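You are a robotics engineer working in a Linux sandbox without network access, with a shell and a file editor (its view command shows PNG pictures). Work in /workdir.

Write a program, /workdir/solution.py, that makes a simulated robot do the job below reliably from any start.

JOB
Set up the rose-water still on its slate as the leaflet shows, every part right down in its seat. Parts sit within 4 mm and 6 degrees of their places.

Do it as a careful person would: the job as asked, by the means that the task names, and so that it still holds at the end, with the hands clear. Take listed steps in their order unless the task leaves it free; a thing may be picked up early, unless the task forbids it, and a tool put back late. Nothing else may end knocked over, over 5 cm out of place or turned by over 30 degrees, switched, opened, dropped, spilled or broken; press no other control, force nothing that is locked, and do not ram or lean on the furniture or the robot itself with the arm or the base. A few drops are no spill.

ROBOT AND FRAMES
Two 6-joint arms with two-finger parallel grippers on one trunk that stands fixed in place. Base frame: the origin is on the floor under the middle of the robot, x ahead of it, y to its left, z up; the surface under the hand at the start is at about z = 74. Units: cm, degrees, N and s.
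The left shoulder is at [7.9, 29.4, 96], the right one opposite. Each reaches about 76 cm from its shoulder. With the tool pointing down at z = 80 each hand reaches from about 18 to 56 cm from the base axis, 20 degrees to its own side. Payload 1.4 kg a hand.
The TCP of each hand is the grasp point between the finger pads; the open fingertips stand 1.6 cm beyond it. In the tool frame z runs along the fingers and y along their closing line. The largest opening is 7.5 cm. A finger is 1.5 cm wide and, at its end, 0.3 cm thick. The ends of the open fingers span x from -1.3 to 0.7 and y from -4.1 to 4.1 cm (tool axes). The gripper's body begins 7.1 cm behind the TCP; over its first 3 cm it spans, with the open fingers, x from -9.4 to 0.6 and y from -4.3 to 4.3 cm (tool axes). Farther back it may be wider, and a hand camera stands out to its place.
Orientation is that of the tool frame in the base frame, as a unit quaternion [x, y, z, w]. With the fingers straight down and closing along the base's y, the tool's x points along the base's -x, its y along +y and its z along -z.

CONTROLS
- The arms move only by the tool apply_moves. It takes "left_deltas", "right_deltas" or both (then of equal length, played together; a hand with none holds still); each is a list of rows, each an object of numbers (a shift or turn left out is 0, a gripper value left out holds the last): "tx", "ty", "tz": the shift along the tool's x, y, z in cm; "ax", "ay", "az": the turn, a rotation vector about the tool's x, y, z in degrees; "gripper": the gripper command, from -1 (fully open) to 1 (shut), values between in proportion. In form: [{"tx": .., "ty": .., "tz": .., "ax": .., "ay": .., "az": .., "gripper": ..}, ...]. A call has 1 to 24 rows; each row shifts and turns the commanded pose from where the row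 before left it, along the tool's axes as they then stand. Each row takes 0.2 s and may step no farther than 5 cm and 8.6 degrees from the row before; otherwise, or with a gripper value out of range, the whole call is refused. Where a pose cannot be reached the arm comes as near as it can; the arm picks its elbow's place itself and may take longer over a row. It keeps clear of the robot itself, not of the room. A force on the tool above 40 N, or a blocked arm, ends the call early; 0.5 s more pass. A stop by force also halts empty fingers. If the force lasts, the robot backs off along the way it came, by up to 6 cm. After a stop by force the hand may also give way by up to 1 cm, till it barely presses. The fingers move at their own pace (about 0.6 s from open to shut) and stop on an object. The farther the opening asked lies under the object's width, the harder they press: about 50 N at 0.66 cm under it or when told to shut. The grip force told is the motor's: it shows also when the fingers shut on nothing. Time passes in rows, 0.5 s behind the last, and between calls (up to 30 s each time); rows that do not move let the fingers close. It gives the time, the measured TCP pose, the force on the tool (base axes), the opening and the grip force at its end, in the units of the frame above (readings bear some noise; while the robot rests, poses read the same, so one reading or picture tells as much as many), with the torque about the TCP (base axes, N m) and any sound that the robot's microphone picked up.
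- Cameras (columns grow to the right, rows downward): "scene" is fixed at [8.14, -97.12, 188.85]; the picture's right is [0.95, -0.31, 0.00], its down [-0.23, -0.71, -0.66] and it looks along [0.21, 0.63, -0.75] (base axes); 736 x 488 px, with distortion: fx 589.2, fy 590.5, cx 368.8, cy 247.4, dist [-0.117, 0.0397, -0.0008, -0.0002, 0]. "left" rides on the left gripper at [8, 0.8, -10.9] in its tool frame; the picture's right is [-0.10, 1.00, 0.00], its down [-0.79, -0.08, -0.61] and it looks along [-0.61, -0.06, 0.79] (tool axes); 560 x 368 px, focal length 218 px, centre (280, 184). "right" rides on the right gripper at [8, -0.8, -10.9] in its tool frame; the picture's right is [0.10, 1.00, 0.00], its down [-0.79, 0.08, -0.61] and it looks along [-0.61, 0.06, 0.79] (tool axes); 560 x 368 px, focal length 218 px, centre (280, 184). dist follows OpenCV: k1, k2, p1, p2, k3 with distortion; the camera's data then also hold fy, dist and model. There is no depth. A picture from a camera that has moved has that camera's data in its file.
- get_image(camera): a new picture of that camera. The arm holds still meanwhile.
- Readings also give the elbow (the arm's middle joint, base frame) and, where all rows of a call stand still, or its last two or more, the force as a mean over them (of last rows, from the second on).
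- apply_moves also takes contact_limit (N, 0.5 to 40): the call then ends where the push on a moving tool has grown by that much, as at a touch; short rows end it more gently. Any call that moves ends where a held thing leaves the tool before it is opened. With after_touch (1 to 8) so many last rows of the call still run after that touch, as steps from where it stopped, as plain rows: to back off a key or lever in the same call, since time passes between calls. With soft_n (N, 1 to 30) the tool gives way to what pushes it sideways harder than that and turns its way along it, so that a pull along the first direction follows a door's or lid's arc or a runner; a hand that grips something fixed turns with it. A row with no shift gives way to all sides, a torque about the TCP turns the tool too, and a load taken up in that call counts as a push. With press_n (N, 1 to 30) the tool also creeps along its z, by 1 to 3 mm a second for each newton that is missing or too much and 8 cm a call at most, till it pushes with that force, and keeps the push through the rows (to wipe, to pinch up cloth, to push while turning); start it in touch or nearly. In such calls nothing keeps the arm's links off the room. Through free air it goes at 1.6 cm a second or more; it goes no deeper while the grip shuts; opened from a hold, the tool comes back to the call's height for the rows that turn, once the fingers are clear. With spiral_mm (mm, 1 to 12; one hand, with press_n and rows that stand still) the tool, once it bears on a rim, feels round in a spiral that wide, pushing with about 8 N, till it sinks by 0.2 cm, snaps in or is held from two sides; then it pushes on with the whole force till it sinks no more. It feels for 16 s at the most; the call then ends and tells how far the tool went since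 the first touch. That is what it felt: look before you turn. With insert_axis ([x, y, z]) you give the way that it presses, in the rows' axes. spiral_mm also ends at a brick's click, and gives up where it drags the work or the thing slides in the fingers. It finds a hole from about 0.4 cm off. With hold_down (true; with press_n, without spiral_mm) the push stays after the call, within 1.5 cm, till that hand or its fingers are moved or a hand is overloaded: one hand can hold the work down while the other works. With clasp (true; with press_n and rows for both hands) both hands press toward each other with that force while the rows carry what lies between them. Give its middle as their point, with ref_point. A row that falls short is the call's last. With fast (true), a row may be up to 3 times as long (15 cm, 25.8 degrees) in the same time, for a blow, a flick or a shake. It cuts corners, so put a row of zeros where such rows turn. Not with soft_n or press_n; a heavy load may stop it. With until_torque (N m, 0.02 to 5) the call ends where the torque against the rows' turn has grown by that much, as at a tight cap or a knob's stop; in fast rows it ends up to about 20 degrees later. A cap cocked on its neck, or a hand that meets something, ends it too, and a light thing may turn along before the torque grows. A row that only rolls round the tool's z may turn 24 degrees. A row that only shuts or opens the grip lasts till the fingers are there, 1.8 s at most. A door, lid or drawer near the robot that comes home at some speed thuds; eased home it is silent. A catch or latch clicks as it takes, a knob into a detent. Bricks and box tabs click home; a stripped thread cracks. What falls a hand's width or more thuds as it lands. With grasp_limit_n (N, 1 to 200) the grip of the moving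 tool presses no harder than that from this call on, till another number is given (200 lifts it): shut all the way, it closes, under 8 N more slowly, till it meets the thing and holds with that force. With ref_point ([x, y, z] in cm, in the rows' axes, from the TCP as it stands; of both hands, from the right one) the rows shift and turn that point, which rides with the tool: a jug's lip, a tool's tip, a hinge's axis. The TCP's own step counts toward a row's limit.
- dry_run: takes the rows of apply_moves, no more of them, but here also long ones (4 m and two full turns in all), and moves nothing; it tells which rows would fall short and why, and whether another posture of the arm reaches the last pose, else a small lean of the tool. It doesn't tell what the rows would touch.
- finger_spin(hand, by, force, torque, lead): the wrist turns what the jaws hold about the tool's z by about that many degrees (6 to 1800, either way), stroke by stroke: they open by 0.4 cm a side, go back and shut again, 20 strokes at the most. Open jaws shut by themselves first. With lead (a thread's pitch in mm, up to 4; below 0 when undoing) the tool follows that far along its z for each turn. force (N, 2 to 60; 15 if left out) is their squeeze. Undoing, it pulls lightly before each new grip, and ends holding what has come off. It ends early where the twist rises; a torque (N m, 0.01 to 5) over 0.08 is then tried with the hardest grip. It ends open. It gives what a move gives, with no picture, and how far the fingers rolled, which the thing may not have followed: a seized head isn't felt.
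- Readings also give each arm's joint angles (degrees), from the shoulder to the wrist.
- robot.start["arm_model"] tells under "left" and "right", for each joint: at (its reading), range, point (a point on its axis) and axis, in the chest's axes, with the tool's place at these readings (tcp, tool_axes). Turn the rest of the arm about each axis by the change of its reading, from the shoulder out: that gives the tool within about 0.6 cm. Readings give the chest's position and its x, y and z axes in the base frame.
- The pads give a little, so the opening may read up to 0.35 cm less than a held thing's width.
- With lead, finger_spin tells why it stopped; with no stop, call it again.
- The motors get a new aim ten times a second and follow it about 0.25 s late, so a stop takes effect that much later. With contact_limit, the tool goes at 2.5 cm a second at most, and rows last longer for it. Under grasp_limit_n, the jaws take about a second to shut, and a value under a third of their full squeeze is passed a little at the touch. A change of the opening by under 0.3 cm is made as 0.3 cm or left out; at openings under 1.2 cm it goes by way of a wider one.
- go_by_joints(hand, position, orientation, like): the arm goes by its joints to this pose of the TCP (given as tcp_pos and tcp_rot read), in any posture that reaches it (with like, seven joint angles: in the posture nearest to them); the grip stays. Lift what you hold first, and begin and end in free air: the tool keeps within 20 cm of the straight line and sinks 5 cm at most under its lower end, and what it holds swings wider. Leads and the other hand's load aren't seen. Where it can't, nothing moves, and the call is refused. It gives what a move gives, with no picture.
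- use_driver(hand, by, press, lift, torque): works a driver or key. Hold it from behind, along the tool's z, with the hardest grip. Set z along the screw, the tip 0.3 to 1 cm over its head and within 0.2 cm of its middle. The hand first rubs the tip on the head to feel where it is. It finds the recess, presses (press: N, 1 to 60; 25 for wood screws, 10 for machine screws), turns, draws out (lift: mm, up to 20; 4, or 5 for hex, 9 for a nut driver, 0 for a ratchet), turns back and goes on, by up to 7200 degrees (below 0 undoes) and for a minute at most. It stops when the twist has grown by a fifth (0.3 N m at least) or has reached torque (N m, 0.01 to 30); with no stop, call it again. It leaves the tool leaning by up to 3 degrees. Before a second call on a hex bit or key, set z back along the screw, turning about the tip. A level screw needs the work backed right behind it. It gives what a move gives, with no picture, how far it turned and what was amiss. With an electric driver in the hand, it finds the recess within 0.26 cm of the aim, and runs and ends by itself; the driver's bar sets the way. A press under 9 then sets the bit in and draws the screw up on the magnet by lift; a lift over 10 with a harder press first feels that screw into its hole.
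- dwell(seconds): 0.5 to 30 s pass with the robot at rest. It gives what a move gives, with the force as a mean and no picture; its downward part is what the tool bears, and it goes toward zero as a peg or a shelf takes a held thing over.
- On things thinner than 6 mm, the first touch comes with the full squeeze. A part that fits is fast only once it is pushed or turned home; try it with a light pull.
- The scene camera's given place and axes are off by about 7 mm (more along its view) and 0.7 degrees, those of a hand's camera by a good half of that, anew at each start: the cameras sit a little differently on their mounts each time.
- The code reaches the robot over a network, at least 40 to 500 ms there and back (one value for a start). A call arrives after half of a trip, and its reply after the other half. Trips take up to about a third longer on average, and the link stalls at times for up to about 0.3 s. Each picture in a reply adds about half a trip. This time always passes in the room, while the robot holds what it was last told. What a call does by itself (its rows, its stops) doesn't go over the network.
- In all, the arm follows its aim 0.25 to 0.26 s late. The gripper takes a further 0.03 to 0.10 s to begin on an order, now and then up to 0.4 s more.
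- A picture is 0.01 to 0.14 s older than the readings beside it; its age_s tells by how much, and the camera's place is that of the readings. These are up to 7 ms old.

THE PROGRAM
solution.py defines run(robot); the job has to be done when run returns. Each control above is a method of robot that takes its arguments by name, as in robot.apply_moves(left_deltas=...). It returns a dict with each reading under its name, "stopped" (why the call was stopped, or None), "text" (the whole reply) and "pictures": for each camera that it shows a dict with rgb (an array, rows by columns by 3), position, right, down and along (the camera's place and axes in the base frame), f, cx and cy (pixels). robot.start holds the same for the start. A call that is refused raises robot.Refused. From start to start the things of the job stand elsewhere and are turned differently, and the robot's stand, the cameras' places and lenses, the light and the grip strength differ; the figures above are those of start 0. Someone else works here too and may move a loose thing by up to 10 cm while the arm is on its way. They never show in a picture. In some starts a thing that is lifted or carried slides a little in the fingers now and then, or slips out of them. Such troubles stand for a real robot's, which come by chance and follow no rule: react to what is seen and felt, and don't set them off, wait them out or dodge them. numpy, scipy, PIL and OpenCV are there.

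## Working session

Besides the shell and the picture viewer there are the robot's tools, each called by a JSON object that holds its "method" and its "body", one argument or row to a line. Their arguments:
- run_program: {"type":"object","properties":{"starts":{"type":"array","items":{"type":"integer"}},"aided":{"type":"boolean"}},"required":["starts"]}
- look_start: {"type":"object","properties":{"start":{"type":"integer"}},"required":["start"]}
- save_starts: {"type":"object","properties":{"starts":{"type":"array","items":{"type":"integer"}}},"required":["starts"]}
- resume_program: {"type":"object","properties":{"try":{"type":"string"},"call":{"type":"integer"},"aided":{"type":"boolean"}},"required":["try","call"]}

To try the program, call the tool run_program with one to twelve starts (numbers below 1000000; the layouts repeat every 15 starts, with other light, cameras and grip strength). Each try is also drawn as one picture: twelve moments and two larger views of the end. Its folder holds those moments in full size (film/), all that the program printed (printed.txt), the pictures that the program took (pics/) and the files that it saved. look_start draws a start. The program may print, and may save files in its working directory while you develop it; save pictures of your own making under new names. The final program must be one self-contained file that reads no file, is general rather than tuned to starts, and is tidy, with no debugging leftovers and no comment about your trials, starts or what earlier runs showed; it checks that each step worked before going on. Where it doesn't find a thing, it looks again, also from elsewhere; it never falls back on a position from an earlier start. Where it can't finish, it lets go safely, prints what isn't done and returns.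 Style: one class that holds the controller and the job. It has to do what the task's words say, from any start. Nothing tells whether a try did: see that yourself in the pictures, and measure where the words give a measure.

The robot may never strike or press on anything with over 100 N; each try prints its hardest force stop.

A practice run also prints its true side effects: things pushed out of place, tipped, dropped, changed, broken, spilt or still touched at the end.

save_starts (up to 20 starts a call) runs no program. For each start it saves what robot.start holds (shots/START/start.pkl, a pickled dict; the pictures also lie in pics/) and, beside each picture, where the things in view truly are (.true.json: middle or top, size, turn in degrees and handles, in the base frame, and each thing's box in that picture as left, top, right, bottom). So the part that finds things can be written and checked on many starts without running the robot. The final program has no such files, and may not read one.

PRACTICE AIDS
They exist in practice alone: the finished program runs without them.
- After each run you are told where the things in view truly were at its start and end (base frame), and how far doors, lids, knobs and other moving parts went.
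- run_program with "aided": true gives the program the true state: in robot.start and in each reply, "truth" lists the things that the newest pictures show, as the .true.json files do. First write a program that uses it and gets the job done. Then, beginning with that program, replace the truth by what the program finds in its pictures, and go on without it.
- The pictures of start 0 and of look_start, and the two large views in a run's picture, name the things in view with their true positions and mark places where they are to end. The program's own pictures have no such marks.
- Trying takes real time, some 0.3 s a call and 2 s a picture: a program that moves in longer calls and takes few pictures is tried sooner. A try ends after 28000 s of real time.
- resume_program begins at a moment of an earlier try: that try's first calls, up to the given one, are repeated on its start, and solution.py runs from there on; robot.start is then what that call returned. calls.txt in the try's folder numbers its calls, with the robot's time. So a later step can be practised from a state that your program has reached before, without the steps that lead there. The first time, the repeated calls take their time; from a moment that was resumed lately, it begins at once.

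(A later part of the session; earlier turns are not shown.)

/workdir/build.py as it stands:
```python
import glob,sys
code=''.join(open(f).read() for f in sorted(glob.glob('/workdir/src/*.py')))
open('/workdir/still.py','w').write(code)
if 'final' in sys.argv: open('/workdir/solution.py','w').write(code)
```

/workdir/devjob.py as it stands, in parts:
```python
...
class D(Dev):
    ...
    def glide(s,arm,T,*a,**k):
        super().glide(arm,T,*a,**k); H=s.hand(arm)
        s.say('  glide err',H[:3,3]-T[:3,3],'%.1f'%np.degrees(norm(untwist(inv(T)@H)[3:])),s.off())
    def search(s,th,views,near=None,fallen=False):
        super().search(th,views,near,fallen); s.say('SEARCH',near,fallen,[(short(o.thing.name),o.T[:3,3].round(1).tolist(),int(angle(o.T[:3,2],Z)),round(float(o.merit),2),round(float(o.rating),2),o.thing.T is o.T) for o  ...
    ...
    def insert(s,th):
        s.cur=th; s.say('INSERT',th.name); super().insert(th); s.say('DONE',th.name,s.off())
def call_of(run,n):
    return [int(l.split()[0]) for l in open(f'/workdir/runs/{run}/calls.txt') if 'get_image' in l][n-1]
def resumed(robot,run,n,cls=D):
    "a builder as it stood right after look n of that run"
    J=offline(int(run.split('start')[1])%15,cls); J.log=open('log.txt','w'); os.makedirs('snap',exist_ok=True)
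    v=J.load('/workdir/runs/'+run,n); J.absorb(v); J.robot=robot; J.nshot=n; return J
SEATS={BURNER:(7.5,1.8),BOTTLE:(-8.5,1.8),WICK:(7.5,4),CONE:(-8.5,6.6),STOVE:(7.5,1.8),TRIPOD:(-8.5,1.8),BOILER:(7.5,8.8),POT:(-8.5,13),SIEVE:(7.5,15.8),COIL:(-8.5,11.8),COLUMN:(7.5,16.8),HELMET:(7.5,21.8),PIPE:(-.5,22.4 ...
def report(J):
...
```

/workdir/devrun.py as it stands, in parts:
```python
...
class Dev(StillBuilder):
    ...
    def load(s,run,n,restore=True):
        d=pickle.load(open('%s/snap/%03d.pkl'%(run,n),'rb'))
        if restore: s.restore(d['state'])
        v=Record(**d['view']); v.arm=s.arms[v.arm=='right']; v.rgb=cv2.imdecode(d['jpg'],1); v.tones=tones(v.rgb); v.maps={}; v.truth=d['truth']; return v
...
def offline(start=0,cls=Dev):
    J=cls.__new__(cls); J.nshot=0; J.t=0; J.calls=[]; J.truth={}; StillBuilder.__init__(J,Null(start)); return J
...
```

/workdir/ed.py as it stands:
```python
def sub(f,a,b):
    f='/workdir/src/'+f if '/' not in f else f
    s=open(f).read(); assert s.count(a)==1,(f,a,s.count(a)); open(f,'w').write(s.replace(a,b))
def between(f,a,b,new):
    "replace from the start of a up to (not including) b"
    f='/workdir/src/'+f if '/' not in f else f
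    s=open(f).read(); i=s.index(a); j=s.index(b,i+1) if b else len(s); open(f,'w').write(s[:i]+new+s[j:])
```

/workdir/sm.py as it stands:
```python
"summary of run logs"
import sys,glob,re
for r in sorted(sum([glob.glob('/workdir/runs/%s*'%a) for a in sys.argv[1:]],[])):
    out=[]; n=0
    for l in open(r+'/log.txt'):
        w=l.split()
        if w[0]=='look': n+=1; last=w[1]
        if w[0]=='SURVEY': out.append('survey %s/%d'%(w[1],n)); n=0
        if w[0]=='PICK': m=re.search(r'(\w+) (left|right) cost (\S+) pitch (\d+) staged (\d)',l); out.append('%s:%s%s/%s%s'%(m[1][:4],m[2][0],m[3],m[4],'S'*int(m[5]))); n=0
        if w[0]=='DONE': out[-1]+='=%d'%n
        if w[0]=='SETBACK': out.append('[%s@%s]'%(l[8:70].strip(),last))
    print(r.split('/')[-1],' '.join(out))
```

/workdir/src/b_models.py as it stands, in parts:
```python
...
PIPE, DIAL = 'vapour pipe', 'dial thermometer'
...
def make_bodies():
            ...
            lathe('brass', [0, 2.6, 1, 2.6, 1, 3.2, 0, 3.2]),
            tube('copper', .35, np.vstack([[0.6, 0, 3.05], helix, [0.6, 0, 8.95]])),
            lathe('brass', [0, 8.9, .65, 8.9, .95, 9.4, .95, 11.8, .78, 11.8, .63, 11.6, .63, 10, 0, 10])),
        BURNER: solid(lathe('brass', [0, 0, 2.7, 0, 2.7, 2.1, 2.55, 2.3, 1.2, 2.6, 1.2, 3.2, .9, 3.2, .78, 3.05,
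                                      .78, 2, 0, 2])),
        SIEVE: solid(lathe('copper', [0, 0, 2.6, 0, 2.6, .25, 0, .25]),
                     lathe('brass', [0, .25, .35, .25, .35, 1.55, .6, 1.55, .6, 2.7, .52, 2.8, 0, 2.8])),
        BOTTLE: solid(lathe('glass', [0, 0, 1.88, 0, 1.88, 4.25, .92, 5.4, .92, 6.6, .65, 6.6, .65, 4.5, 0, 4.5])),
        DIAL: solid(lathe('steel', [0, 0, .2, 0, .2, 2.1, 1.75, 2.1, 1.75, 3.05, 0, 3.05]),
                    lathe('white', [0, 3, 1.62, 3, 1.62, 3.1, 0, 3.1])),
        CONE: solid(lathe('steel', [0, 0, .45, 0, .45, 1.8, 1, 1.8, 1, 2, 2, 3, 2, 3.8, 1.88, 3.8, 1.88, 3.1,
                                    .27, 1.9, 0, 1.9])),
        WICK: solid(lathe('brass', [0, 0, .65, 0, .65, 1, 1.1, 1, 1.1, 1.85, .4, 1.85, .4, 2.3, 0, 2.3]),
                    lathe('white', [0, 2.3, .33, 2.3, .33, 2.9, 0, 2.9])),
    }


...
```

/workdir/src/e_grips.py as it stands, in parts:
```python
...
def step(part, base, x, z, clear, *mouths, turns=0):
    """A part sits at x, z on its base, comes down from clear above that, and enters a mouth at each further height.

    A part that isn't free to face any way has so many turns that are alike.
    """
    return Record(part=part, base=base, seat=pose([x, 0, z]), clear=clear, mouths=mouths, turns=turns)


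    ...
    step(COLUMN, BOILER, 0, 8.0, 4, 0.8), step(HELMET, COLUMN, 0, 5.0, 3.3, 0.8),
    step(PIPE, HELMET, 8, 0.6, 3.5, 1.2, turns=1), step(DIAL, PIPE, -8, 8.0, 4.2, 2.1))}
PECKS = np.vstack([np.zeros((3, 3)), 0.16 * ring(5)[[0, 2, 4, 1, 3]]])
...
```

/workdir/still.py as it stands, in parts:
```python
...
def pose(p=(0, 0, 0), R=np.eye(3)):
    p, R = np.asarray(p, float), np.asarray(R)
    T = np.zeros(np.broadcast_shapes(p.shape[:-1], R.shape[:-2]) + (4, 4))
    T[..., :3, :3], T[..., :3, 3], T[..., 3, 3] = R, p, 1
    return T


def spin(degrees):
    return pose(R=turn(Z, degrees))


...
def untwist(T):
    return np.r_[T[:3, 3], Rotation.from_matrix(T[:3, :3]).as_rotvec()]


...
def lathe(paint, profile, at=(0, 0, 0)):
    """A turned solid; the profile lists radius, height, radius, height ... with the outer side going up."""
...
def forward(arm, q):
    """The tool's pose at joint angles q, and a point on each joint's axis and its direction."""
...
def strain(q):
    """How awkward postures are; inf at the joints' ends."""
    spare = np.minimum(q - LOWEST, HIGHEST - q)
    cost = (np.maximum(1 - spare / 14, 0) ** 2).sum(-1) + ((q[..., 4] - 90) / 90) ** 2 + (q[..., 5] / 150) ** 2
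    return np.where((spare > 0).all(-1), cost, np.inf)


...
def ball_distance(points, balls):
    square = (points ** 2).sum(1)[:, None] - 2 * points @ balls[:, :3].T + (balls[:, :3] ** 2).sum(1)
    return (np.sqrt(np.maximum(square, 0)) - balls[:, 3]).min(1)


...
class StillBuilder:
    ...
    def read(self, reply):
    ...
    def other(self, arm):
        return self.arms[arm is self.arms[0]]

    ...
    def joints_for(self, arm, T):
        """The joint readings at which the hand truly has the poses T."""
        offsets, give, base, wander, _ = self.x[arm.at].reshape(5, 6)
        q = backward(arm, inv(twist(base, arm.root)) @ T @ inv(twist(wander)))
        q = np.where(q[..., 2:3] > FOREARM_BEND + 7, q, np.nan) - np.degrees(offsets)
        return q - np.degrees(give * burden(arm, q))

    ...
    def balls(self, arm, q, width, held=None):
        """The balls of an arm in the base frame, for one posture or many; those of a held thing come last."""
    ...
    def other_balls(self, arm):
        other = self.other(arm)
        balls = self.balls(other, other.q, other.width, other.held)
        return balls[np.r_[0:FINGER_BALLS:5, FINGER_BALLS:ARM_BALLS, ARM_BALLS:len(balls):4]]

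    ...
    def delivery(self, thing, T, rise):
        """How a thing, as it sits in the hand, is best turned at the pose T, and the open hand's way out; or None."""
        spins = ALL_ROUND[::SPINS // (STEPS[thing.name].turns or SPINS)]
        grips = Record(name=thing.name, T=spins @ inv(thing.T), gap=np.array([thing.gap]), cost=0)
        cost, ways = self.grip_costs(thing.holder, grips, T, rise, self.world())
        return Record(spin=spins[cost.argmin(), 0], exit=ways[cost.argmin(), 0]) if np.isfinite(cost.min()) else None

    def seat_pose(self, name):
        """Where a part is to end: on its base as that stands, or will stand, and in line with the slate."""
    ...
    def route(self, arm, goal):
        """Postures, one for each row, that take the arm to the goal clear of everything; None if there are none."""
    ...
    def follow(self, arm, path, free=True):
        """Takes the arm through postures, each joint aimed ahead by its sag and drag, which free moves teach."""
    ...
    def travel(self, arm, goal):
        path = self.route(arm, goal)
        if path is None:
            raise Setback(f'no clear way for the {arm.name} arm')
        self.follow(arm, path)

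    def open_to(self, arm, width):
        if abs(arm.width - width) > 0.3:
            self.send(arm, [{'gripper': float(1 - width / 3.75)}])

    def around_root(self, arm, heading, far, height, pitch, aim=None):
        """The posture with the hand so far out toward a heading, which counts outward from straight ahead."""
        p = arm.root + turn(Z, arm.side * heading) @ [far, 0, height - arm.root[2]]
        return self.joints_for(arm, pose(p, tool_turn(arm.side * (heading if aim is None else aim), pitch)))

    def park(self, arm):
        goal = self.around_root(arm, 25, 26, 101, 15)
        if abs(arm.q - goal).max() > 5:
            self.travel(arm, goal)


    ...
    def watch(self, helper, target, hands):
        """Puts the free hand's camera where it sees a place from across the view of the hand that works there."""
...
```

```bash
cd /workdir && python3 - <<'E'
from ed import *
sub('b_models.py',"lathe('steel', [0, 0, .2, 0, .2, 2.1, 1.75, 2.1, 1.75, 3.05, 0, 3.05])","lathe('steel', [0, 0, .2, .2, .2, 1.5, .5, 1.5, .5, 2.1, 1.75, 2.1, 1.75, 3.05, 0, 3.05])")
sub('e_grips.py',"step(DIAL, PIPE, -8, 8.0, 4.2, 2.1)","step(DIAL, PIPE, -8, 8.6, 3.7, 1.5)")
sub('/workdir/devjob.py',"DIAL:(7.5,30.4)","DIAL:(7.5,31.0)")
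E
python3 build.py; python3 sm.py 017; cat runs/017_start2/printed.txt; grep -n "PICK\|SETBACK\|DONE\|INSERT" runs/017_start2/log.txt | cut -c1-150
```

```text
017_start0 survey 129/0 ther:r3.1/55S burn:l1.1/40=14 bott:r0.3/44=12 hold:r2.5/49=12 cone:r0.1/44=12 ring:l0.6/34=13 trip:r0.3/34=12 boil:l1.7/39=12 pot:r0.7/30=12 siev:l1.3/39=14 coil:r0.1/44=17 colu:l1.3/44=12 helm:l0.7/44=14 pipe:l0.4/44=14 ther:r1.3/13 [the dial thermometer can't be seated as it is held@194] [the dial thermometer can't be seated as it is held@195] ther:r1.1/13=14 ther:l0.2/49=12 ther:l0.1/49=12 ther:l0.1/49=12 ther:l0.1/50=12 ther:l0.1/49=12 ther:l0.1/49=12
017_start1 survey 126/0 burn:l0.9/39=12 bott:r0.9/40=14 hold:r2.3/50=12 cone:r1.0/50=12 ring:l0.6/29=12 trip:r0.3/35=12 boil:l1.4/39=12 pot:r0.7/34=18 siev:l1.3/40=14 coil:r0.6/51=16 coil:r0.2/49=16 coil:r0.2/49=16 coil:r0.2/49=17 coil:r0.2/49=16 coil:r0.2/49=16 coil:r0.2/49=16 colu:l1.2/39=12 helm:l0.7/35=12 pipe:l0.3/44=12 ther:r1.9/45S ther:r1.4/17=12 ther:l0.1/44=12 ther:l0.1/44=13 ther:l0.1/43=14 ther:l0.1/43=12 ther:l0.1/45=12 ther:l0.1/44=12 ther:l0.1/44=12 ther:l0.1/45=12
017_start2 survey 124/0 burn:r1.4/44=18 bott:r0.3/45 [the right arm was stopped: stopped in row 5 (right hand): the@36] bott:r1.7/26=12 hold:r2.5/54=12 cone:r1.3/50=12 ring:l1.7/44=18 trip:r0.3/34=20 boil:l1.6/48=14 pot:r0.7/29=12 siev:r2.1/50=14 siev:r1.5/50 [the petal sieve isn't where it was@157] [the right arm was stopped: row 1 steps farther than a row can;@158] [the right arm was stopped: row 1 steps farther than a row can;@173] siev:l1.9/49=12 coil:r0.5/44 [the right hand can't reach there@274] [the cooling coil can't be seated as it is held@275] [no clear way for the right arm@276] [no clear way for the right arm@277] coil:r1.1/39=61 colu:l1.5/54=14 helm:r1.0/55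 [the copper helmet won't go into its seat@409] [the copper helmet won't go into its seat@460] helm:r1.0/55 [the copper helmet isn't where it was@479]
017_start3 survey 122/0 burn:l1.0/35=12 bott:l0.5/44=14 hold:r2.8/50=14 cone:r1.4/50=12 ring:l0.9/39=14 trip:r0.5/35=12 boil:l1.3/44=12 pot:r0.9/34=20 siev:l1.3/34 [the petal sieve isn't where it was@126]
Setback: the right arm was stopped: stopped in row 5 (right hand): the held thing left the tool; the commanded pose is now the measured one.
Setback: the petal sieve isn't where it was.
Setback: the right arm was stopped: row 1 steps farther than a row can; nothing moved.
Setback: the right arm was stopped: row 1 steps farther than a row can; nothing moved.
Setback: the right hand can't reach there.
Setback: the cooling coil can't be seated as it is held.
Setback: no clear way for the right arm.
Setback: no clear way for the right arm.
Setback: the copper helmet won't go into its seat.
Setback: the copper helmet won't go into its seat.
Setback: the copper helmet isn't where it was.
CHECK ['helm [-2.2 -1.3  0.8] tilt 0', 'pipe [-19.4   0.9 -21.8] tilt 0', 'ther [  2.2 -46.2 -32.3] tilt 52'] looks 500
Traceback (most recent call last):
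  File "solution.py", line 3, in run
    def run(robot): main(robot)
                    ~~~~^^^^^^^
  File "/workdir/devjob.py", line 55, in main
    try: J.work()
         ~~~~~~^^
  File "/workdir/still.py", line 1732, in work
    self.move(self.things[name], early)
    ~~~~~~~~~^^^^^^^^^^^^^^^^^^^^^^^^^^
  File "/workdir/still.py", line 1693, in move
    self.find_lost()
    ~~~~~~~~~~~~~~^^
  File "/workdir/still.py", line 1160, in find_lost
    self.comb(views)
    ~~~~~~~~~^^^^^^^
  File "/workdir/still.py", line 1137, in comb
    closer = self.inspect(tried[-1] + 2 * Z)
  File "/workdir/still.py", line 1096, in inspect
    for q in self.viewpoints(arm, target, [58, 45, 70], [33, 40, 48], self.other_balls(arm))[:60]:
             ~~~~~~~~~~~~~~~^^^^^^^^^^^^^^^^^^^^^^^^^^^^^^^^^^^^^^^^^^^^^^^^^^^^^^^^^^^^^^^^
  File "/workdir/still.py", line 1416, in viewpoints
    room = self.gaps(arm, q, 0.5, world, others=others)[0].min(1)
           ~~~~~~~~~^^^^^^^^^^^^^^^^^^^^^^^^^^^^^^^^^^^
  File "/workdir/still.py", line 1202, in gaps
    gaps = self.free_space(balls[..., :3], world, others) - balls[..., 3]
           ~~~~~~~~~~~~~~~^^^^^^^^^^^^^^^^^^^^^^^^^^^^^^^
  File "/workdir/still.py", line 1185, in free_space
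    low, high = flat.min(0), flat.max(0)
                ~~~~~~~~^^^
ValueError: zero-size array to reduction operation minimum which has no identity
6:PICK spirit burner right cost 1.4 pitch 44 staged 0 t=52
15:INSERT spirit burner
40:DONE spirit burner off [ 0.08 -0.02  0.13] tilt 1.1
41:PICK receiving bottle right cost 0.3 pitch 45 staged 0 t=136
50:INSERT receiving bottle
51:SETBACK the right arm was stopped: stopped in row 5 (right hand): the held thing left the tool; the commanded pose is now the measured one
57:PICK receiving bottle right cost 1.7 pitch 26 staged 0 t=210
66:INSERT receiving bottle
80:DONE receiving bottle off [ 0.11 -0.01  0.01] tilt 0.4
81:PICK wick holder right cost 2.5 pitch 54 staged 0 t=263
91:INSERT wick holder
105:DONE wick holder off [-0.02 -0.02 -0.11] tilt 0.3
106:PICK steel drip cone right cost 1.3 pitch 50 staged 0 t=310
116:INSERT steel drip cone
131:DONE steel drip cone off [ 0.03 -0.    0.  ] tilt 0.9
132:PICK black stove ring left cost 1.7 pitch 44 staged 0 t=356
142:INSERT black stove ring
167:DONE black stove ring off [-0.06 -0.04  0.04] tilt 0.2
168:PICK black tripod right cost 0.3 pitch 34 staged 0 t=423
177:INSERT black tripod
205:DONE black tripod off [-0.05  0.04 -0.02] tilt 0.3
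206:PICK copper boiler left cost 1.6 pitch 48 staged 0 t=494
216:INSERT copper boiler
234:DONE copper boiler off [ 0.05  0.07 -0.07] tilt 1.6
235:PICK cooler pot right cost 0.7 pitch 29 staged 0 t=550
244:INSERT cooler pot
258:DONE cooler pot off [-0.08  0.    0.12] tilt 1.9
259:PICK petal sieve right cost 2.1 pitch 50 staged 0 t=599
268:INSERT petal sieve
284:DONE petal sieve off [ 0.08 -0.24  1.13] tilt 2.6
285:PICK petal sieve right cost 1.5 pitch 50 staged 0 t=685
291:SETBACK the petal sieve isn't where it was
293:SETBACK the right arm was stopped: row 1 steps farther than a row can; nothing moved
310:SETBACK the right arm was stopped: row 1 steps farther than a row can; nothing moved
330:PICK petal sieve left cost 1.9 pitch 49 staged 0 t=890
339:INSERT petal sieve
354:DONE petal sieve off [ 0.02  0.01 -0.02] tilt 0.8
355:PICK cooling coil right cost 0.5 pitch 44 staged 0 t=939
365:INSERT cooling coil
489:SETBACK the right hand can't reach there
491:INSERT cooling coil
492:SETBACK the cooling coil can't be seated as it is held
495:SETBACK no clear way for the right arm
498:SETBACK no clear way for the right arm
506:PICK cooling coil right cost 1.1 pitch 39 staged 0 t=1206
517:INSERT cooling coil
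619:DONE cooling coil off [ 0.02 -0.04 -0.15] tilt 1.1
620:PICK petal column left cost 1.5 pitch 54 staged 0 t=1385
632:INSERT petal column
650:DONE petal column off [-0.08 -0.07 -0.  ] tilt 2.4
651:PICK copper helmet right cost 1.0 pitch 55 staged 0 t=1442
663:INSERT copper helmet
755:SETBACK the copper helmet won't go into its seat
757:INSERT copper helmet
849:SETBACK the copper helmet won't go into its seat
857:PICK copper helmet right cost 1.0 pitch 55 staged 0 t=1812
869:INSERT copper helmet
889:SETBACK the copper helmet isn't where it was
```

```bash
cd /workdir && sed -n 259,332p runs/017_start2/log.txt | cut -c1-200
```

```text
PICK petal sieve right cost 2.1 pitch 50 staged 0 t=599
 look 141 r 0.69/70  true c[50.7, 13.7, 75.4] foot 74.0 tilt 0
  glide err [-0.01  0.23  0.2 ] 0.2 
 look 142 r 0.70/76  true c[50.7, 13.7, 75.4] foot 74.0 tilt 0
  glide err [ 0.04 -0.08  0.02] 0.2 
 look 143 r 0.77/76  true c[50.7, 13.7, 75.4] foot 74.0 tilt 0
  glide err [ 0.09  0.01 -0.02] 0.3 
 look 144 r 0.74/70  true c[50.8, 13.6, 79.3] foot 77.9 tilt 0
 width 1.15 gap 1.2
INSERT petal sieve
 look 145 r 0.75/70  true c[50.2, 12.9, 80.8] foot 79.4 tilt 0
 look 146 l  true c[50.2, 12.9, 80.8] foot 79.4 tilt 0 base:0.11/54 trip:0.10/144 dril:0.09/21 coil:0.08/21 bott:0.08/24
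  glide err [-10.3   15.22  -7.19] 5.9 
  glide err [-8.79 11.58 -7.36] 6.2 
 look 147 r 0.75/67  true c[51.2, 9.1, 86.5] foot 85.0 tilt 2
 look 148 l  true c[51.2, 9.1, 86.5] foot 85.0 tilt 2
  glide err [-8.31 11.83 -7.11] 6.8 
  glide err [-8.13 11.78 -6.05] 7.5 
 look 149 r 0.76/66  true c[52.0, 9.3, 86.4] foot 84.7 tilt 5
 look 150 l  true c[52.0, 9.3, 86.4] foot 84.7 tilt 5
  glide err [-3.11 11.01 -8.87] 4.5 
 look 151 r off [ 0. -0. -0.] tilt 0.4 true c[46.1, 22.4, 75.4] foot 74.0 tilt 0
 look 152 l 0.43/33 off [ 0.04 -0.14  1.08] tilt 2.4 true c[46.1, 22.4, 75.4] foot 74.0 tilt 0
 look 153 r off [ 0.04 -0.14  1.08] tilt 2.4 true c[46.1, 22.4, 75.4] foot 74.0 tilt 0
 look 154 l 0.43/32 off [ 0.08 -0.24  1.13] tilt 2.6 true c[46.1, 22.4, 75.4] foot 74.0 tilt 0
DONE petal sieve off [ 0.08 -0.24  1.13] tilt 2.6
PICK petal sieve right cost 1.5 pitch 50 staged 0 t=685
 look 155 r  true c[46.1, 22.4, 75.4] foot 74.0 tilt 0 helm:0.17/51 colu:0.13/48
  glide err [-8.63 10.37 -8.  ] 8.6 
 look 156 r 0.03/18  true c[46.5, 21.5, 75.4] foot 74.0 tilt 0
 look 157 r 0.04/18  true c[46.5, 21.5, 75.4] foot 74.0 tilt 0
  glide err [-4.36 13.34 -0.58] 13.8 
SETBACK the petal sieve isn't where it was
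 look 158 r  
SETBACK the right arm was stopped: row 1 steps farther than a row can; nothing moved
 look 159 r  
 look 160 r  
 look 161 r  
 look 162 r  
SEARCH [60.62 -3.29 74.  ] True [] ['petal sieve']
 look 163 l  
 look 164 l  
 look 165 l  
 look 166 l  
 look 167 l  
 look 168 l  
 look 169 l  
 look 170 r  
 look 171 r  
 look 172 r  
 look 173 r  
SETBACK the right arm was stopped: row 1 steps farther than a row can; nothing moved
 look 174 r  
 look 175 r  
 look 176 l  
SEARCH [60.62 -3.29 74.  ] True [] ['petal sieve']
 look 177 l  
 look 178 l  
 look 179 l  
 look 180 l  
 look 181 l  
 look 182 l  
 look 183 l  
 look 184 r  
 look 185 r  
 look 186 r  
 look 187 r  
 look 188 r  
 look 189 r  
 look 190 r  
SEARCH None True [('siev', [48.1, 21.2, 76.2], 128, 0.48, 0.19, False), ('siev', [47.3, 21.1, 73.9], 0, 0.45, 0.63, True), ('siev', [46.4, 20.5, 76.1], 128, 0.4, 0.22, False), ('siev', [46.5, 21.7, 75
PICK petal sieve left cost 1.9 pitch 49 staged 0 t=890
 look 191 l 0.78/60  true c[46.5, 21.5, 75.4] foot 74.0 tilt 0
  glide err [ 0.18 -0.23  0.15] 1.2 
```

```bash
cd /workdir && sed -n 355,420p runs/017_start2/log.txt | cut -c1-170; cat t21.py t23.py dev.py
```

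```text
PICK cooling coil right cost 0.5 pitch 44 staged 0 t=939
 look 203 r 0.68/249  true c[58.9, -60.7, 79.9] foot 74.0 tilt 0
  glide err [-0.15 -0.11  0.11] 0.3 
 look 204 r 0.67/287  true c[58.9, -60.7, 79.9] foot 74.0 tilt 0
  glide err [0.05 0.43 0.07] 0.9 
 look 205 r 0.68/309  true c[58.9, -60.7, 79.9] foot 74.0 tilt 0
  glide err [-0.02  0.02 -0.12] 0.2 
  glide err [-0.66  0.13 -0.11] 0.8 
 look 206 r 0.68/306  true c[58.2, -60.3, 83.6] foot 77.7 tilt 1
 width 1.85 gap 1.9
INSERT cooling coil
 look 207 r 0.61/300 off [-1.82 -1.27 12.05] tilt 4.8 true c[57.4, -19.5, 103.8] foot 97.5 tilt 4
 look 208 l 0.54/39 off [-1.89 -1.29 12.08] tilt 4.8 true c[57.4, -19.4, 103.8] foot 97.5 tilt 4
  glide err [-1.97 -0.09  0.61] 3.4 off [-1.75 -0.68  7.83] tilt 3.4
  glide err [-1.94 -0.42  0.61] 0.4 off [-1.94 -0.49  6.91] tilt 0.6
 look 209 r 0.61/296 off [-1.91 -0.33  6.93] tilt 0.4 true c[57.8, -18.7, 98.7] foot 92.6 tilt 2
 look 210 l 0.60/66 off [-1.91 -0.33  6.93] tilt 0.4 true c[57.8, -18.7, 98.7] foot 92.6 tilt 2
  glide err [-1.77 -0.43  0.62] 0.4 off [-1.8  -0.4   6.42] tilt 0.5
  glide err [-2.03 -0.48  0.9 ] 0.9 off [-1.96 -0.55  5.6 ] tilt 0.5
 look 211 r 0.61/290 off [-1.86 -0.5   5.59] tilt 0.3 true c[57.8, -18.9, 97.3] foot 91.3 tilt 2
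 look 212 l 0.59/65 off [-1.85 -0.5   5.59] tilt 0.2 true c[57.8, -18.9, 97.3] foot 91.3 tilt 2
  glide err [-1.75 -0.75  0.71] 1.0 off [ 0.51 -0.23  5.22] tilt 0.6
 look 213 r 0.60/299 off [ 0.63 -0.23  5.2 ] tilt 0.7 true c[60.2, -18.7, 97.1] foot 91.0 tilt 2
 look 214 l 0.55/68 off [ 0.61 -0.23  5.22] tilt 0.7 true c[60.2, -18.7, 97.1] foot 91.0 tilt 2
  glide err [-1.68 -0.38 -0.71] 1.2 off [-1.87 -0.48  6.51] tilt 1.5
  glide err [-2.03 -0.5   0.47] 0.7 off [-2.15 -0.48  6.78] tilt 0.9
 look 215 r 0.61/293 off [-1.98 -0.43  6.8 ] tilt 0.7 true c[57.7, -18.9, 98.6] foot 92.5 tilt 2
 look 216 l 0.59/66 off [-2.01 -0.44  6.82] tilt 0.8 true c[57.7, -18.9, 98.6] foot 92.5 tilt 2
  glide err [-1.42 -0.64  0.92] 1.6 off [-1.17 -0.8   6.72] tilt 1.5
  glide err [-2.07 -0.47  0.97] 0.5 off [-1.99 -0.42  5.67] tilt 0.2
 look 217 r 0.61/289 off [-1.82 -0.43  5.64] tilt 0.6 true c[57.7, -19.0, 97.4] foot 91.4 tilt 2
 look 218 l 0.58/67 off [-1.83 -0.44  5.65] tilt 0.6 true c[57.7, -19.0, 97.4] foot 91.3 tilt 2
  glide err [-1.74 -0.75  0.77] 1.3 off [ 0.6  -0.34  5.25] tilt 1.2
 look 219 r 0.61/298 off [ 0.73 -0.34  5.24] tilt 1.1 true c[60.2, -18.8, 97.1] foot 91.0 tilt 2
 look 220 l 0.55/68 off [ 0.71 -0.34  5.24] tilt 1.1 true c[60.2, -18.8, 97.1] foot 91.0 tilt 2
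  glide err [-1.81 -0.39 -0.52] 1.1 off [-2.02 -0.43  6.69] tilt 1.4
  glide err [-2.02 -0.46  0.5 ] 0.1 off [-2.04 -0.47  6.8 ] tilt 0.5
 look 221 r 0.61/294 off [-1.94 -0.48  6.82] tilt 0.6 true c[57.7, -19.0, 98.6] foot 92.5 tilt 2
 look 222 l 0.61/66 off [-1.98 -0.49  6.85] tilt 0.6 true c[57.7, -19.0, 98.6] foot 92.5 tilt 2
  glide err [-1.97 -0.54  0.58] 0.5 off [-2.05 -0.57  6.39] tilt 0.8
  glide err [-2.07 -0.47  0.89] 0.3 off [-2.01 -0.45  5.59] tilt 0.1
 look 223 r 0.60/291 off [-1.93 -0.44  5.57] tilt 0.1 true c[57.7, -19.0, 97.3] foot 91.2 tilt 2
 look 224 l 0.60/66 off [-1.93 -0.44  5.57] tilt 0.1 true c[57.7, -19.0, 97.3] foot 91.2 tilt 2
  glide err [-1.87 -0.6   0.64] 0.6 off [ 0.4  -0.13  5.13] tilt 0.5
 look 225 r 0.59/298 off [ 0.49 -0.1   5.16] tilt 0.4 true c[60.1, -18.6, 97.0] foot 90.9 tilt 2
 look 226 l 0.58/68 off [ 0.49 -0.1   5.16] tilt 0.4 true c[60.1, -18.6, 97.0] foot 90.9 tilt 2
  glide err [-1.79 -0.47  1.39] 1.7 off [-1.5  -0.47  5.48] tilt 1.3
  glide err [-1.55 -0.67  2.16] 2.4 off [-1.12 -0.75  5.35] tilt 2.1
 look 227 r 0.62/295 off [-1.06 -0.67  5.34] tilt 1.8 true c[58.4, -19.2, 97.2] foot 91.2 tilt 2
 look 228 l 0.57/66 off [-1.11 -0.69  5.36] tilt 1.7 true c[58.4, -19.2, 97.2] foot 91.2 tilt 2
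  glide err [-0.58 -0.18  2.37] 3.6 off [ 0.09 -0.07  5.06] tilt 3.3
  glide err [-0.23 -0.09  3.21] 5.5 off [0.78 0.04 4.81] tilt 5.2
 look 229 r 0.48/299 off [0.84 0.07 4.93] tilt 4.8 true c[59.5, -18.7, 96.7] foot 90.4 tilt 5
 look 230 l 0.49/65 off [0.82 0.06 4.93] tilt 4.7 true c[59.5, -18.7, 96.7] foot 90.4 tilt 5
  glide err [-0.49 -0.33  3.39] 5.3 off [-0.74 -0.25  4.87] tilt 4.5
 look 231 r 0.49/292 off [-0.59 -0.31  4.92] tilt 4.5 true c[58.0, -19.0, 96.6] foot 90.3 tilt 6
 look 232 l 0.50/63 off [-0.62 -0.32  4.93] tilt 4.5 true c[58.0, -19.0, 96.6] foot 90.3 tilt 6 pot:0.19/36
  glide err [-1.32 -0.07  1.22] 1.6 off [-1.08  0.09  5.31] tilt 1.2
  glide err [-0.53 -0.43  1.91] 3.2 off [ 0.06 -0.48  5.09] tilt 3.0
 look 233 r 0.48/297 off [ 0.09 -0.36  5.13] tilt 2.6 true c[58.9, -19.0, 96.9] foot 90.4 tilt 8
 look 234 l 0.50/65 off [ 0.06 -0.38  5.14] tilt 2.6 true c[58.9, -19.0, 96.9] foot 90.4 tilt 8
  glide err [-0.77 -0.2   2.44] 3.2 off [-0.19 -0.12  5.13] tilt 2.9
  glide err [-0.05 -0.01  3.29] 5.5 off [0.93 0.23 4.89] tilt 5.2
 look 235 r 0.46/298 off [1.07 0.19 4.88] tilt 4.9 true c[59.5, -18.7, 96.6] foot 90.1 tilt 8
 look 236 l 0.47/67 off [1.07 0.19 4.87] tilt 4.8 true c[59.5, -18.7, 96.6] foot 90.1 tilt 8
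  glide err [-0.98 -0.03  2.37] 3.7 off [-1.69 -0.09  3.75] tilt 3.1
"overlay crops: run, then snap:thing:span ..."
from devrun import *
J=offline(0); ims=[]; N={short(n):n for n in J.things}
for a in sys.argv[2:]:
    n,name,span=a.split(':'); v=J.load(sys.argv[1],int(n)); J.absorb(v); th=J.things[N[name]]
    c=carry(J.place(th),[th.body.centre])[0]
    ims+=[vw.label(overlay(J,v,420,only=o,crop=(c,float(span))),a) for o in ([],None)]
vw.sheet(ims,4)
from devrun import *
J=offline(0); run='runs/013_start0'; ims=[]
for n in (54,55,56,57,58,59,60,62):
    v=J.load(run,n); c=[o for o in v.truth if o['name']==COIL]
    a=J.arms[1]; g,b=J.gaps(a,a.q,a.width,{COIL:J.things[COIL].T}); d=J.things[COIL].body.distance(carry(inv(J.things[COIL].T),b[:,:3]))-b[:,3]
    print(n,v.arm.name,c and (c[0]['centre'],c[0]['tilt']),'gap %.2f ball %d'%(d.min(),d.argmin()),J.hand(a)[:3,3],a.q)
    ims.append(vw.label(cv2.resize(v.rgb[::-1,::-1,::-1],(420,276),interpolation=cv2.INTER_AREA),str(n)))
vw.sheet(ims,4)
"dev helpers: replay, truth, overlays"
from still import *
import pickle,json,vw,time,sys,glob
np.set_printoptions(precision=2,suppress=True,linewidth=200)
def truth_pose(o,body=None):
    return pose([*o['centre'][:2],o['foot_top_z'][0]],turn(Z,o['yaw']))
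def truths(s):
    T={}
    for c in ('scene','left','right'):
        for o in json.load(open(f'/workdir/shots/{s%15}/pics/000_{c}.true.json'))['things']: T[o['name']]=o
    return T
def overlay(J,view,scale=2,only=None,crop=None,gamma=.8):
    im=((view.rgb[...,::-1]/255.)**gamma*255).astype(np.uint8); o=np.zeros(2)
    shown=J.show_edges(view,J.stage(view))
    if crop is not None:
        c,span=crop; c=carry(inv(view.T),[c])[0]; u=project(view,c); h=span*view.f/c[2]/2; scale=scale/(2*h); o=u-h
        im=cv2.warpAffine(im,np.array([[scale,0,-o[0]*scale],[0,scale,-o[1]*scale]]),(int(round(2*h*scale)),)*2,flags=cv2.INTER_CUBIC)
    else:
        im=cv2.warpAffine(im,np.array([[scale,0,0],[0,scale,0]],float),(int(560*scale),int(368*scale)),flags=cv2.INTER_CUBIC)
    for it in shown:
        if only is not None and it.key not in only: continue
        for u in (project(view,carry(it.T,it.edges[:,:3]))-o)*scale:
            if abs(u).max()<4000: cv2.circle(im,(int(u[0]*16),int(u[1]*16)),13,(255,255,0),-1,cv2.LINE_AA,4)
    return np.ascontiguousarray(im[::-1,::-1])
def short(k): return k.split()[-1][:4] if isinstance(k,str) and 'rest' not in k else k[:4] if isinstance(k,str) else k[0][0]+'+-'[k[1]<0]
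def sup(view): return ' '.join('%s %.2f/%d'%(short(k),s.share,s.length) for k,s in view.support.items())
```

```bash
cd /workdir && ls runs/017_start2 | head; python3 - <<'E'
from devjob import *
a=call_of('017_start2',144); b=call_of('017_start2',147); print(a,b)
for l in open('runs/017_start2/calls.txt'):
    w=l.split()
    if w[0].isdigit() and a<=int(w[0])<=b: print(l[:260].rstrip())
J=offline(2)
for n in (34,35,36,37,38,39,40,41,42,43,44,45,50,60,100,140,141,144,145,146,147,148,149,151,155,159,170,174,175,184,203,207,209,211):
    J.load('runs/017_start2',n); A=J.arms[1]
    print(n,'q',A.q.round(1),'q-aim',(A.q-A.aim).round(1),'lag',A.lag[:,0].round(1),A.lag[:,1].round(1))
E
```

```text
calls.txt
film
film.png
log.txt
pics
printed.txt
snap
solution.py
344 355
344 621.1 s get_image
345 626.0 s apply_moves
346 627.4 s apply_moves
347 627.6 s get_image
348 628.2 s get_image
349 634.5 s apply_moves
350 640.0 s apply_moves
351 641.2 s apply_moves
352 646.8 s apply_moves
353 652.2 s apply_moves
354 657.1 s apply_moves
355 657.3 s get_image
34 q [ -3.5   2.2 155.9 -23.5  87.7  -1.1] q-aim [-0.2  0.2 -0.2  0.7 -0.1 -0.3] lag [ 0.1  0.4 -0.5  0.2 -0.2 -0.2] [0.3 0.8 0.6 0.6 0.4 0.4]
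35 q [ -3.3   8.1 154.3 -28.1  87.2  -1.3] q-aim [-0.4 -0.3 -0.2  1.3 -0.1  0.1] lag [ 0.1  0.4 -0.5  0.3 -0.2 -0.2] [0.3 0.8 0.6 0.6 0.4 0.4]
36 q [ -3.3  -2.4 151.  -15.4  87.   -1.4] q-aim [-0.1  1.   0.4 -0.1 -0.1  0.1] lag [ 0.1  0.  -0.   0.1 -0.2 -0.2] [0.3 0.8 0.6 0.6 0.4 0.4]
37 q [ 10.2   5.5 104.   53.7  89.8  -1.2] q-aim [-0.1 -0.2  0.3  0.3  0.4  0.1] lag [ 0.1  0.5 -0.2  0.8 -0.  -0.4] [0.3 0.8 0.6 0.6 0.4 0.4]
38 q [ 18.9  13.6  93.5  61.5 104.   54.5] q-aim [-0.1 -0.1  0.2  0.  -0.3 -0.5] lag [ 0.2  0.5 -0.2  0.5  0.  -0.2] [0.3 0.8 0.6 0.6 0.4 0.4]
39 q [  0.7  12.   95.1  63.5  75.9 -57.2] q-aim [ 0.4  0.7 -0.5  0.3  0.5  0.4] lag [ 0.2 -0.1  0.3  0.8  0.3  0.2] [0.3 0.8 0.6 0.6 0.4 0.4]
40 q [-25.   -8.1 104.8  67.   90.6   0.5] q-aim [ 0.6  0.3 -0.1 -0.2 -0.1 -0.5] lag [ 0.4 -0.4  0.4  0.4  0.3 -0. ] [0.3 0.8 0.6 0.6 0.4 0.4]
41 q [ 24.2  59.8  60.7  74.1 111.7 -29.2] q-aim [-0.1 -0.6  0.6 -0.1 -0.6  0.3] lag [ 0.3  0.2  0.1  0.4 -0.3  0.1] [0.3 0.8 0.6 0.6 0.4 0.4]
42 q [ 24.4  60.9  65.8  66.3 112.6 -29.2] q-aim [-0.  -0.7  0.1  0.2 -0.4 -0.3] lag [ 0.3  0.2  0.3  0.  -0.2  0.1] [0.3 0.8 0.5 0.5 0.4 0.4]
43 q [ 24.5  62.3  66.9  63.3 112.2 -29.6] q-aim [ 0.  -0.7 -0.2  0.5  0.4  0.3] lag [ 0.3  0.2  0.2  0.1 -0.1  0.1] [0.3 0.7 0.6 0.5 0.4 0.4]
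44 q [ 24.3  58.6  65.8  68.6 112.1 -30. ] q-aim [ 0.1  1.3  0.5 -0.3  0.1  0.1] lag [ 0.3  0.4  0.2  0.1 -0.1  0.1] [0.3 0.8 0.6 0.5 0.4 0.4]
45 q [ 10.8  33.8 114.7 -33.7  84.5  -2.5] q-aim [ 0.3 -0.5  0.5  2.   0.2 -0.4] lag [ 0.3  0.1  0.2  0.8 -0.1 -0.1] [0.3 0.8 0.6 0.5 0.4 0.4]
50 q [ 10.5  40.9 115.8 -44.4  83.3  -2.3] q-aim [ 0.1 -0.6  0.5  1.1 -0.2 -0.4] lag [ 0.3  0.1  0.3  0.5  0.3 -0.1] [0.3 0.8 0.5 0.6 0.4 0.4]
60 q [ 27.2  47.8  90.6 -16.5  88.9   0.4] q-aim [-0.1 -0.4 -0.3  0.8  0.4  0.2] lag [ 0.2  0.1  0.3 -0.  -0.1 -0.2] [0.3 0.8 0.6 0.5 0.3 0.4]
100 q [  9.9  37.6  59.8  47.3 100.5  14.1] q-aim [ 0.4 -0.2  0.7  1.6  0.7  0.2] lag [ 0.1  0.1 -0.1  0.3  0.2 -0.1] [0.3 0.9 0.5 0.4 0.3 0.4]
140 q [ 13.9  42.5  45.4  61.8  80.6 -11.3] q-aim [ 0.5  0.8  1.5 -0.7  0.4  0.3] lag [ 0.3 -0.4  1.4 -0.4  0.2  0.1] [0.3 1.  0.6 0.4 0.4 0.4]
141 q [ 49.1  47.9  89.9  -7.5 104.4  14.3] q-aim [-0.1 -0.6  0.1  0.5 -0.6 -0.3] lag [ 0.3  0.1  0.8  0.1 -0.   0.2] [0.3 1.  0.6 0.4 0.4 0.4]
144 q [ 47.1  55.1  74.4  -0.4 102.7  12.4] q-aim [ 0.4  1.3  1.2 -0.2  0.   0.3] lag [ 0.4  0.1  0.8 -0.2  0.   0.1] [0.3 1.  0.6 0.4 0.4 0.4]
145 q [ 47.2  51.6  77.3   0.4 102.7  12.4] q-aim [ 21.2  11.6  13.6 -24.1  15.7  13.5] lag [ 0.4  5.   5.  -5.   0.   0.1] [0.3 0.1 0.6 0.5 0.4 0.4]
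146 q [ 47.2  51.6  77.3   0.4 102.7  12.4] q-aim [ 21.2  11.6  13.6 -24.1  15.7  13.5] lag [ 0.4  5.   5.  -5.   0.   0.1] [0.3 0.1 0.6 0.5 0.4 0.4]
147 q [43.4 39.6 88.9 -4.9 99.6  6.3] q-aim [ 22.6   5.2  26.1 -30.7  18.2  12.8] lag [ 5.  5.  5. -5.  5.  5.] [0.6 0.1 0.7 0.7 0.6 0.5]
148 q [43.4 39.6 88.9 -4.9 99.6  6.3] q-aim [ 22.6   5.2  26.1 -30.7  18.2  12.8] lag [ 5.  5.  5. -5.  5.  5.] [0.6 0.1 0.7 0.7 0.6 0.5]
149 q [ 43.4  40.1  92.6 -13.6 100.8   6. ] q-aim [ 22.7   7.3  19.6 -27.7  18.9  11.7] lag [ 5.  5.  5. -5.  5.  5.] [0.7 0.1 0.8 0.8 0.7 0.6]
151 q [ 66.7  91.4  19.9   2.5 119.6  10.7] q-aim [ 13.8  43.8 -48.8   7.1  11.8   6.7] lag [ 5.  5. -5.  5.  5.  5.] [0.7 1.6 0.7 0.8 0.7 0.6]
155 q [ 65.2  78.   50.7 -12.  119.   11.5] q-aim [ 43.6  56.5 -37.3 -25.7  33.9  17.9] lag [ 5.  5. -5. -5.  5.  5.] [0.7 1.6 1.2 0.8 0.7 0.6]
159 q [ 27.5  16.8 107.4  26.9  86.1  11.1] q-aim [  4.2  -8.3  25.1 -20.4  -1.    5.3] lag [ 4.  -5.   5.  -5.  -1.2  5. ] [0.4 1.6 1.6 0.9 0.3 1.4]
170 q [-35.3 -15.  137.3  52.9  89.3  -6.9] q-aim [-18.7 -20.8  48.2 -25.5  -6.6 -14.3] lag [-5. -5.  5. -5. -5. -5.] [1.2 1.6 1.6 1.  0.3 1.4]
174 q [ 35.4  29.7  77.6  40.  100.5  11.3] q-aim [ 0.3 -8.5  8.3 -5.3  2.  -0.7] lag [ 1.6 -5.   5.  -5.   2.9  0.8] [1.3 1.6 1.6 1.  0.9 1.6]
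175 q [ 18.1  32.1  72.8  46.3  74.2 -25. ] q-aim [ 0.2 -9.4  9.  -6.1  1.   0.2] lag [-0.6 -5.   5.  -5.   0.6 -1. ] [1.1 1.6 1.6 1.  0.7 1.5]
184 q [-20.9  -2.6  96.9  72.1  91.6  -0.7] q-aim [-4.4 -8.5  8.1 -5.3 -4.1 -2.7] lag [-4.  -5.   5.  -4.4 -4.1 -3.4] [0.8 1.6 1.6 0.7 0.9 1.2]
203 q [-31.2  41.8  77.4  15.2  87.5   5.8] q-aim [-1.5 -5.4  5.4 -4.5 -4.5  1.7] lag [-1.5 -4.5  4.8 -5.  -3.5  2.1] [0.1 1.2 1.3 0.6 0.8 0.7]
207 q [13.9 29.6 51.5 52.4 95.8  0.8] q-aim [ -0.4 -15.3  20.4  -9.4   0.6   0.4] lag [-1.6 -5.   5.  -5.  -3.5  2. ] [0.1 1.5 1.3 0.4 0.8 0.7]
209 q [12.8 30.7 60.2 45.5 92.3  2.6] q-aim [ -0.1 -11.6  13.6  -6.3   0.4  -0.5] lag [-0.2 -5.   5.  -5.  -0.7  0.2] [0.1 1.6 1.4 0.7 0.9 0.7]
211 q [12.5 29.5 65.2 41.4 91.8  1.8] q-aim [-0.4 -8.7 10.4 -5.2 -0.1  0.1] lag [-0.2 -5.   5.  -5.  -0.7  0.2] [0.1 1.6 1.5 0.7 0.9 0.7]
```

```bash
cd /workdir && cat > solution.py <<'E'
import sys; sys.path.insert(0,'/workdir')
from devjob import *
class Tell:
    def __init__(s,r): s.r=r; s.Refused=r.Refused; s.start=r.start
    def __getattr__(s,n):
        def f(**k):
            if n=='apply_moves' and 'gripper' not in list(k.values())[0][0]:
                t=s.r.dry_run(**k); print('DRY',t['text'][:600], [x for x in t.keys()])
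            o=getattr(s.r,n)(**k)
            if n=='apply_moves': print('MOVE',list(k),len(list(k.values())[0]),[l for l in o['text'].split('\n') if not l.startswith(('left_','right_','chest','time'))],o['right_tcp_pos'])
            return o
        return f
def run(robot):
    J=resumed(robot,'017_start2',144); J.robot=Tell(robot)
    th=J.things[SIEVE]; arm=th.holder; step=STEPS[SIEVE]; helper=J.other(arm); way=J.delivery(th,J.seat_pose(SIEVE),step.clear)
    hand=lambda h: pose(h*Z)@J.seat_pose(SIEVE)@way.spin@inv(th.T)
    J.watch(helper,J.seat_pose(SIEVE)[:3,3]+step.mouths[0]*Z,np.array([hand(0),hand(step.clear)]))
    J.travel(arm,J.joints_for(arm,hand(step.clear)))
    print(arm.q,arm.aim)
    for k in range(2): J.robot.apply_moves(right_deltas=[{'tz':0.0}]*3)
    J.robot.apply_moves(right_deltas=[{'tz':-1.0}]*3)
E
cat runs/017_start2/solution.py
```

```text
import sys; sys.path.insert(0,'/workdir')
from devjob import *
def run(robot): main(robot)
```

{"method": "resume_program", "body": {
  "try": "017_start2",
  "call": 344,
  "aided": true
}}

```text
start 2: the program ran to its end; ended at 636 s after 10 calls; force stops 0; side effects: still sieve is still touched; picture: runs/018_start2/film.png
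truly, at the start (base frame, cm): spirit burner middle [37.9, 6.1, 75.6], turned -25.0 degrees; wick holder middle [66.8, -32.0, 77.9], turned -90.0 degrees; black stove ring middle [67.0, 13.6, 78.0], turned -14.0 degrees; copper boiler middle [41.1, 33.5, 78.4], turned 150.0 degrees; petal sieve middle [50.7, 13.7, 75.4], turned 89.0 degrees; petal column middle [59.1, 30.0, 76.9], turned -16.0 degrees; copper helmet middle [39.4, 15.5, 77.4], turned -81.0 degrees; receiving bottle middle [39.2, -31.1, 77.3], turned 178.0 degrees; steel drip cone middle [73.1, -25.1, 75.9], turned -27.0 degrees; black tripod middle [46.2, -49.0, 79.9], turned -87.0 degrees; cooler pot middle [50.3, -34.1, 77.8], turned 53.0 degrees; cooling coil middle [58.9, -60.7, 79.9], turned -142.0 degrees; vapour pipe middle [40.5, -9.7, 79.7], turned -104.0 degrees; dial thermometer middle [62.0, -48.7, 75.0], turned 127.0 degrees
truly, at the end (base frame, cm): spirit burner middle [59.8, -2.4, 77.4], turned -6.0 degrees; black stove ring middle [59.8, -2.5, 79.8], turned -9.0 degrees; copper boiler middle [59.9, -2.5, 87.2], turned 88.0 degrees; petal sieve middle [58.2, -3.5, 96.7], turned 89.0 degrees; petal column middle [59.1, 30.0, 76.9], turned -16.0 degrees; copper helmet middle [39.4, 15.5, 77.4], turned -81.0 degrees; receiving bottle middle [59.9, -18.5, 79.1], turned 133.0 degrees; steel drip cone middle [60.0, -18.5, 82.5], turned -19.0 degrees; black tripod middle [59.8, -18.5, 81.7], turned -90.0 degrees; cooler pot middle [59.8, -18.5, 90.8], turned 80.0 degrees; vapour pipe middle [40.5, -9.7, 79.7], turned -104.0 degrees; slate base middle [59.8, -10.0, 75.3], turned -90.0 degrees; stepped rest middle [40.5, -9.7, 77.4], turned -104.0 degrees; leaflet middle [89.8, -5.7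, 87.3], turned -90.0 degrees
DRY left hand would fall short: row 18, 19 (row 18: the arm would meet the other arm; short by 0.3 cm and 0.0 degrees; no clear posture reaches the last pose from here; it does with the tool turned by [-11.0, 5.0, -10.0] degrees about the base axes) ['stopped', 'text', 'left hand would fall short', 'truth', 'pictures']
MOVE ['left_deltas'] 19 ['left hand out of reach, approached as far as the arm can: row 18 (row 18: the arm would meet the other arm; short by 0.4 cm and 0.0 degrees)', "left joints allow a turn about the tool's z of: [110.0, 0.0]"] [50.27, 13.69, 81.87]
DRY right hand would fall short: row 2 (row 2: the arm would meet the other arm; short by 1.5 cm and 0.0 degrees; another posture of the arm reaches the last pose) ['stopped', 'text', 'right hand would fall short', 'truth', 'pictures']
MOVE ['right_deltas'] 17 ["right joints allow a turn about the tool's z of: [120.0, -120.0]"] [59.28, -2.94, 97.77]
[26.18 38.63 66.18 23.68 87.   -1.19] [25.98 39.9  63.73 24.45 86.97 -1.13]
DRY every row is in reach ['stopped', 'text', 'every row is in reach', 'truth', 'pictures']
MOVE ['right_deltas'] 3 ["right joints allow a turn about the tool's z of: [120.0, -120.0]"] [59.28, -2.92, 97.76]
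DRY every row is in reach ['stopped', 'text', 'every row is in reach', 'truth', 'pictures']
MOVE ['right_deltas'] 3 ["right joints allow a turn about the tool's z of: [120.0, -120.0]"] [59.29, -2.92, 97.76]
DRY every row is in reach ['stopped', 'text', 'every row is in reach', 'truth', 'pictures']
MOVE ['right_deltas'] 3 ["right joints allow a turn about the tool's z of: [120.0, -120.0]"] [57.72, -3.69, 98.98]
```

```bash
cd /workdir && cat > solution.py <<'E'
import sys; sys.path.insert(0,'/workdir')
from devjob import *
import re
def rows_of(arm,chain):
    T=forward(arm,np.array(chain))[0]
    return [dict(zip(('tx','ty','tz','ax','ay','az'),np.r_[s[:3],np.degrees(s[3:])].tolist())) for s in [untwist(m) for m in inv(T[:-1])@T[1:]]]
def run(robot):
    J=resumed(robot,'017_start2',15); L,R=J.arms; rng=np.random.default_rng(0); out=[]
    J.park(R); J.park(L)
    def rand(arm,lo,hi,z):
        while True:
            q=J.around_root(arm,rng.uniform(lo,hi),rng.uniform(30,60),rng.uniform(*z),rng.uniform(10,60),rng.uniform(-100,30))
            if np.isfinite(strain(q)): return q
    for k in range(10):
        q=rand(L,-50,-10,(92,106)); p=J.route(L,q)
        if p is None: continue
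        J.follow(L,p); J.open_to(L,[0.4,6][k%2]); J.open_to(R,[0.4,6][k//2%2])
        n=0
        while n<22:
            g=rand(R,-60,0,(78,110)); b=J.balls(R,g,R.width)
            if (ball_distance(b[:,:3],J.other_balls(R))-b[:,3]).min()>2: continue
            n+=1; a,b=0,1; why=None
            for stage in range(2):
                t=np.linspace(a,b,24) if stage else np.linspace(0,1,25)[1:]
                txt=robot.dry_run(right_deltas=rows_of(R,[R.aim]+list(R.aim+t[:,None]*(g-R.aim))))['text']
                m=re.search(r'row (\d+): ([^;]*);',txt)
                if not m: break
                i=int(m[1])-1; why=m[2]; a,b=t[max(i-1,0)],t[i]
            out.append(dict(L=L.aim.copy(),Lq=L.q.copy(),R=R.aim+b*(g-R.aim),why=why,w=(L.width,R.width)))
    pickle.dump(out,open('guard.pkl','wb'))
    J.park(L)
    for i in range(2):
        T=forward(R,R.aim)[0]; q0=R.q.copy()
        o=robot.go_by_joints(hand='right',position=T[:3,3].tolist(),orientation=Rotation.from_matrix(T[:3,:3]).as_quat().tolist(),like=np.insert(R.aim,2,0).tolist())
        J.read(o); print(o['text'][-300:],R.q-q0,R.q-R.aim,o['time_s'])
        J.glide(R,pose([3,2,2])@J.hand(R)); print(R.q-R.aim,R.lag.T,J.t)
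E
python3 -c "
from devjob import *
print(call_of('017_start2',15))"
```

```text
35
```

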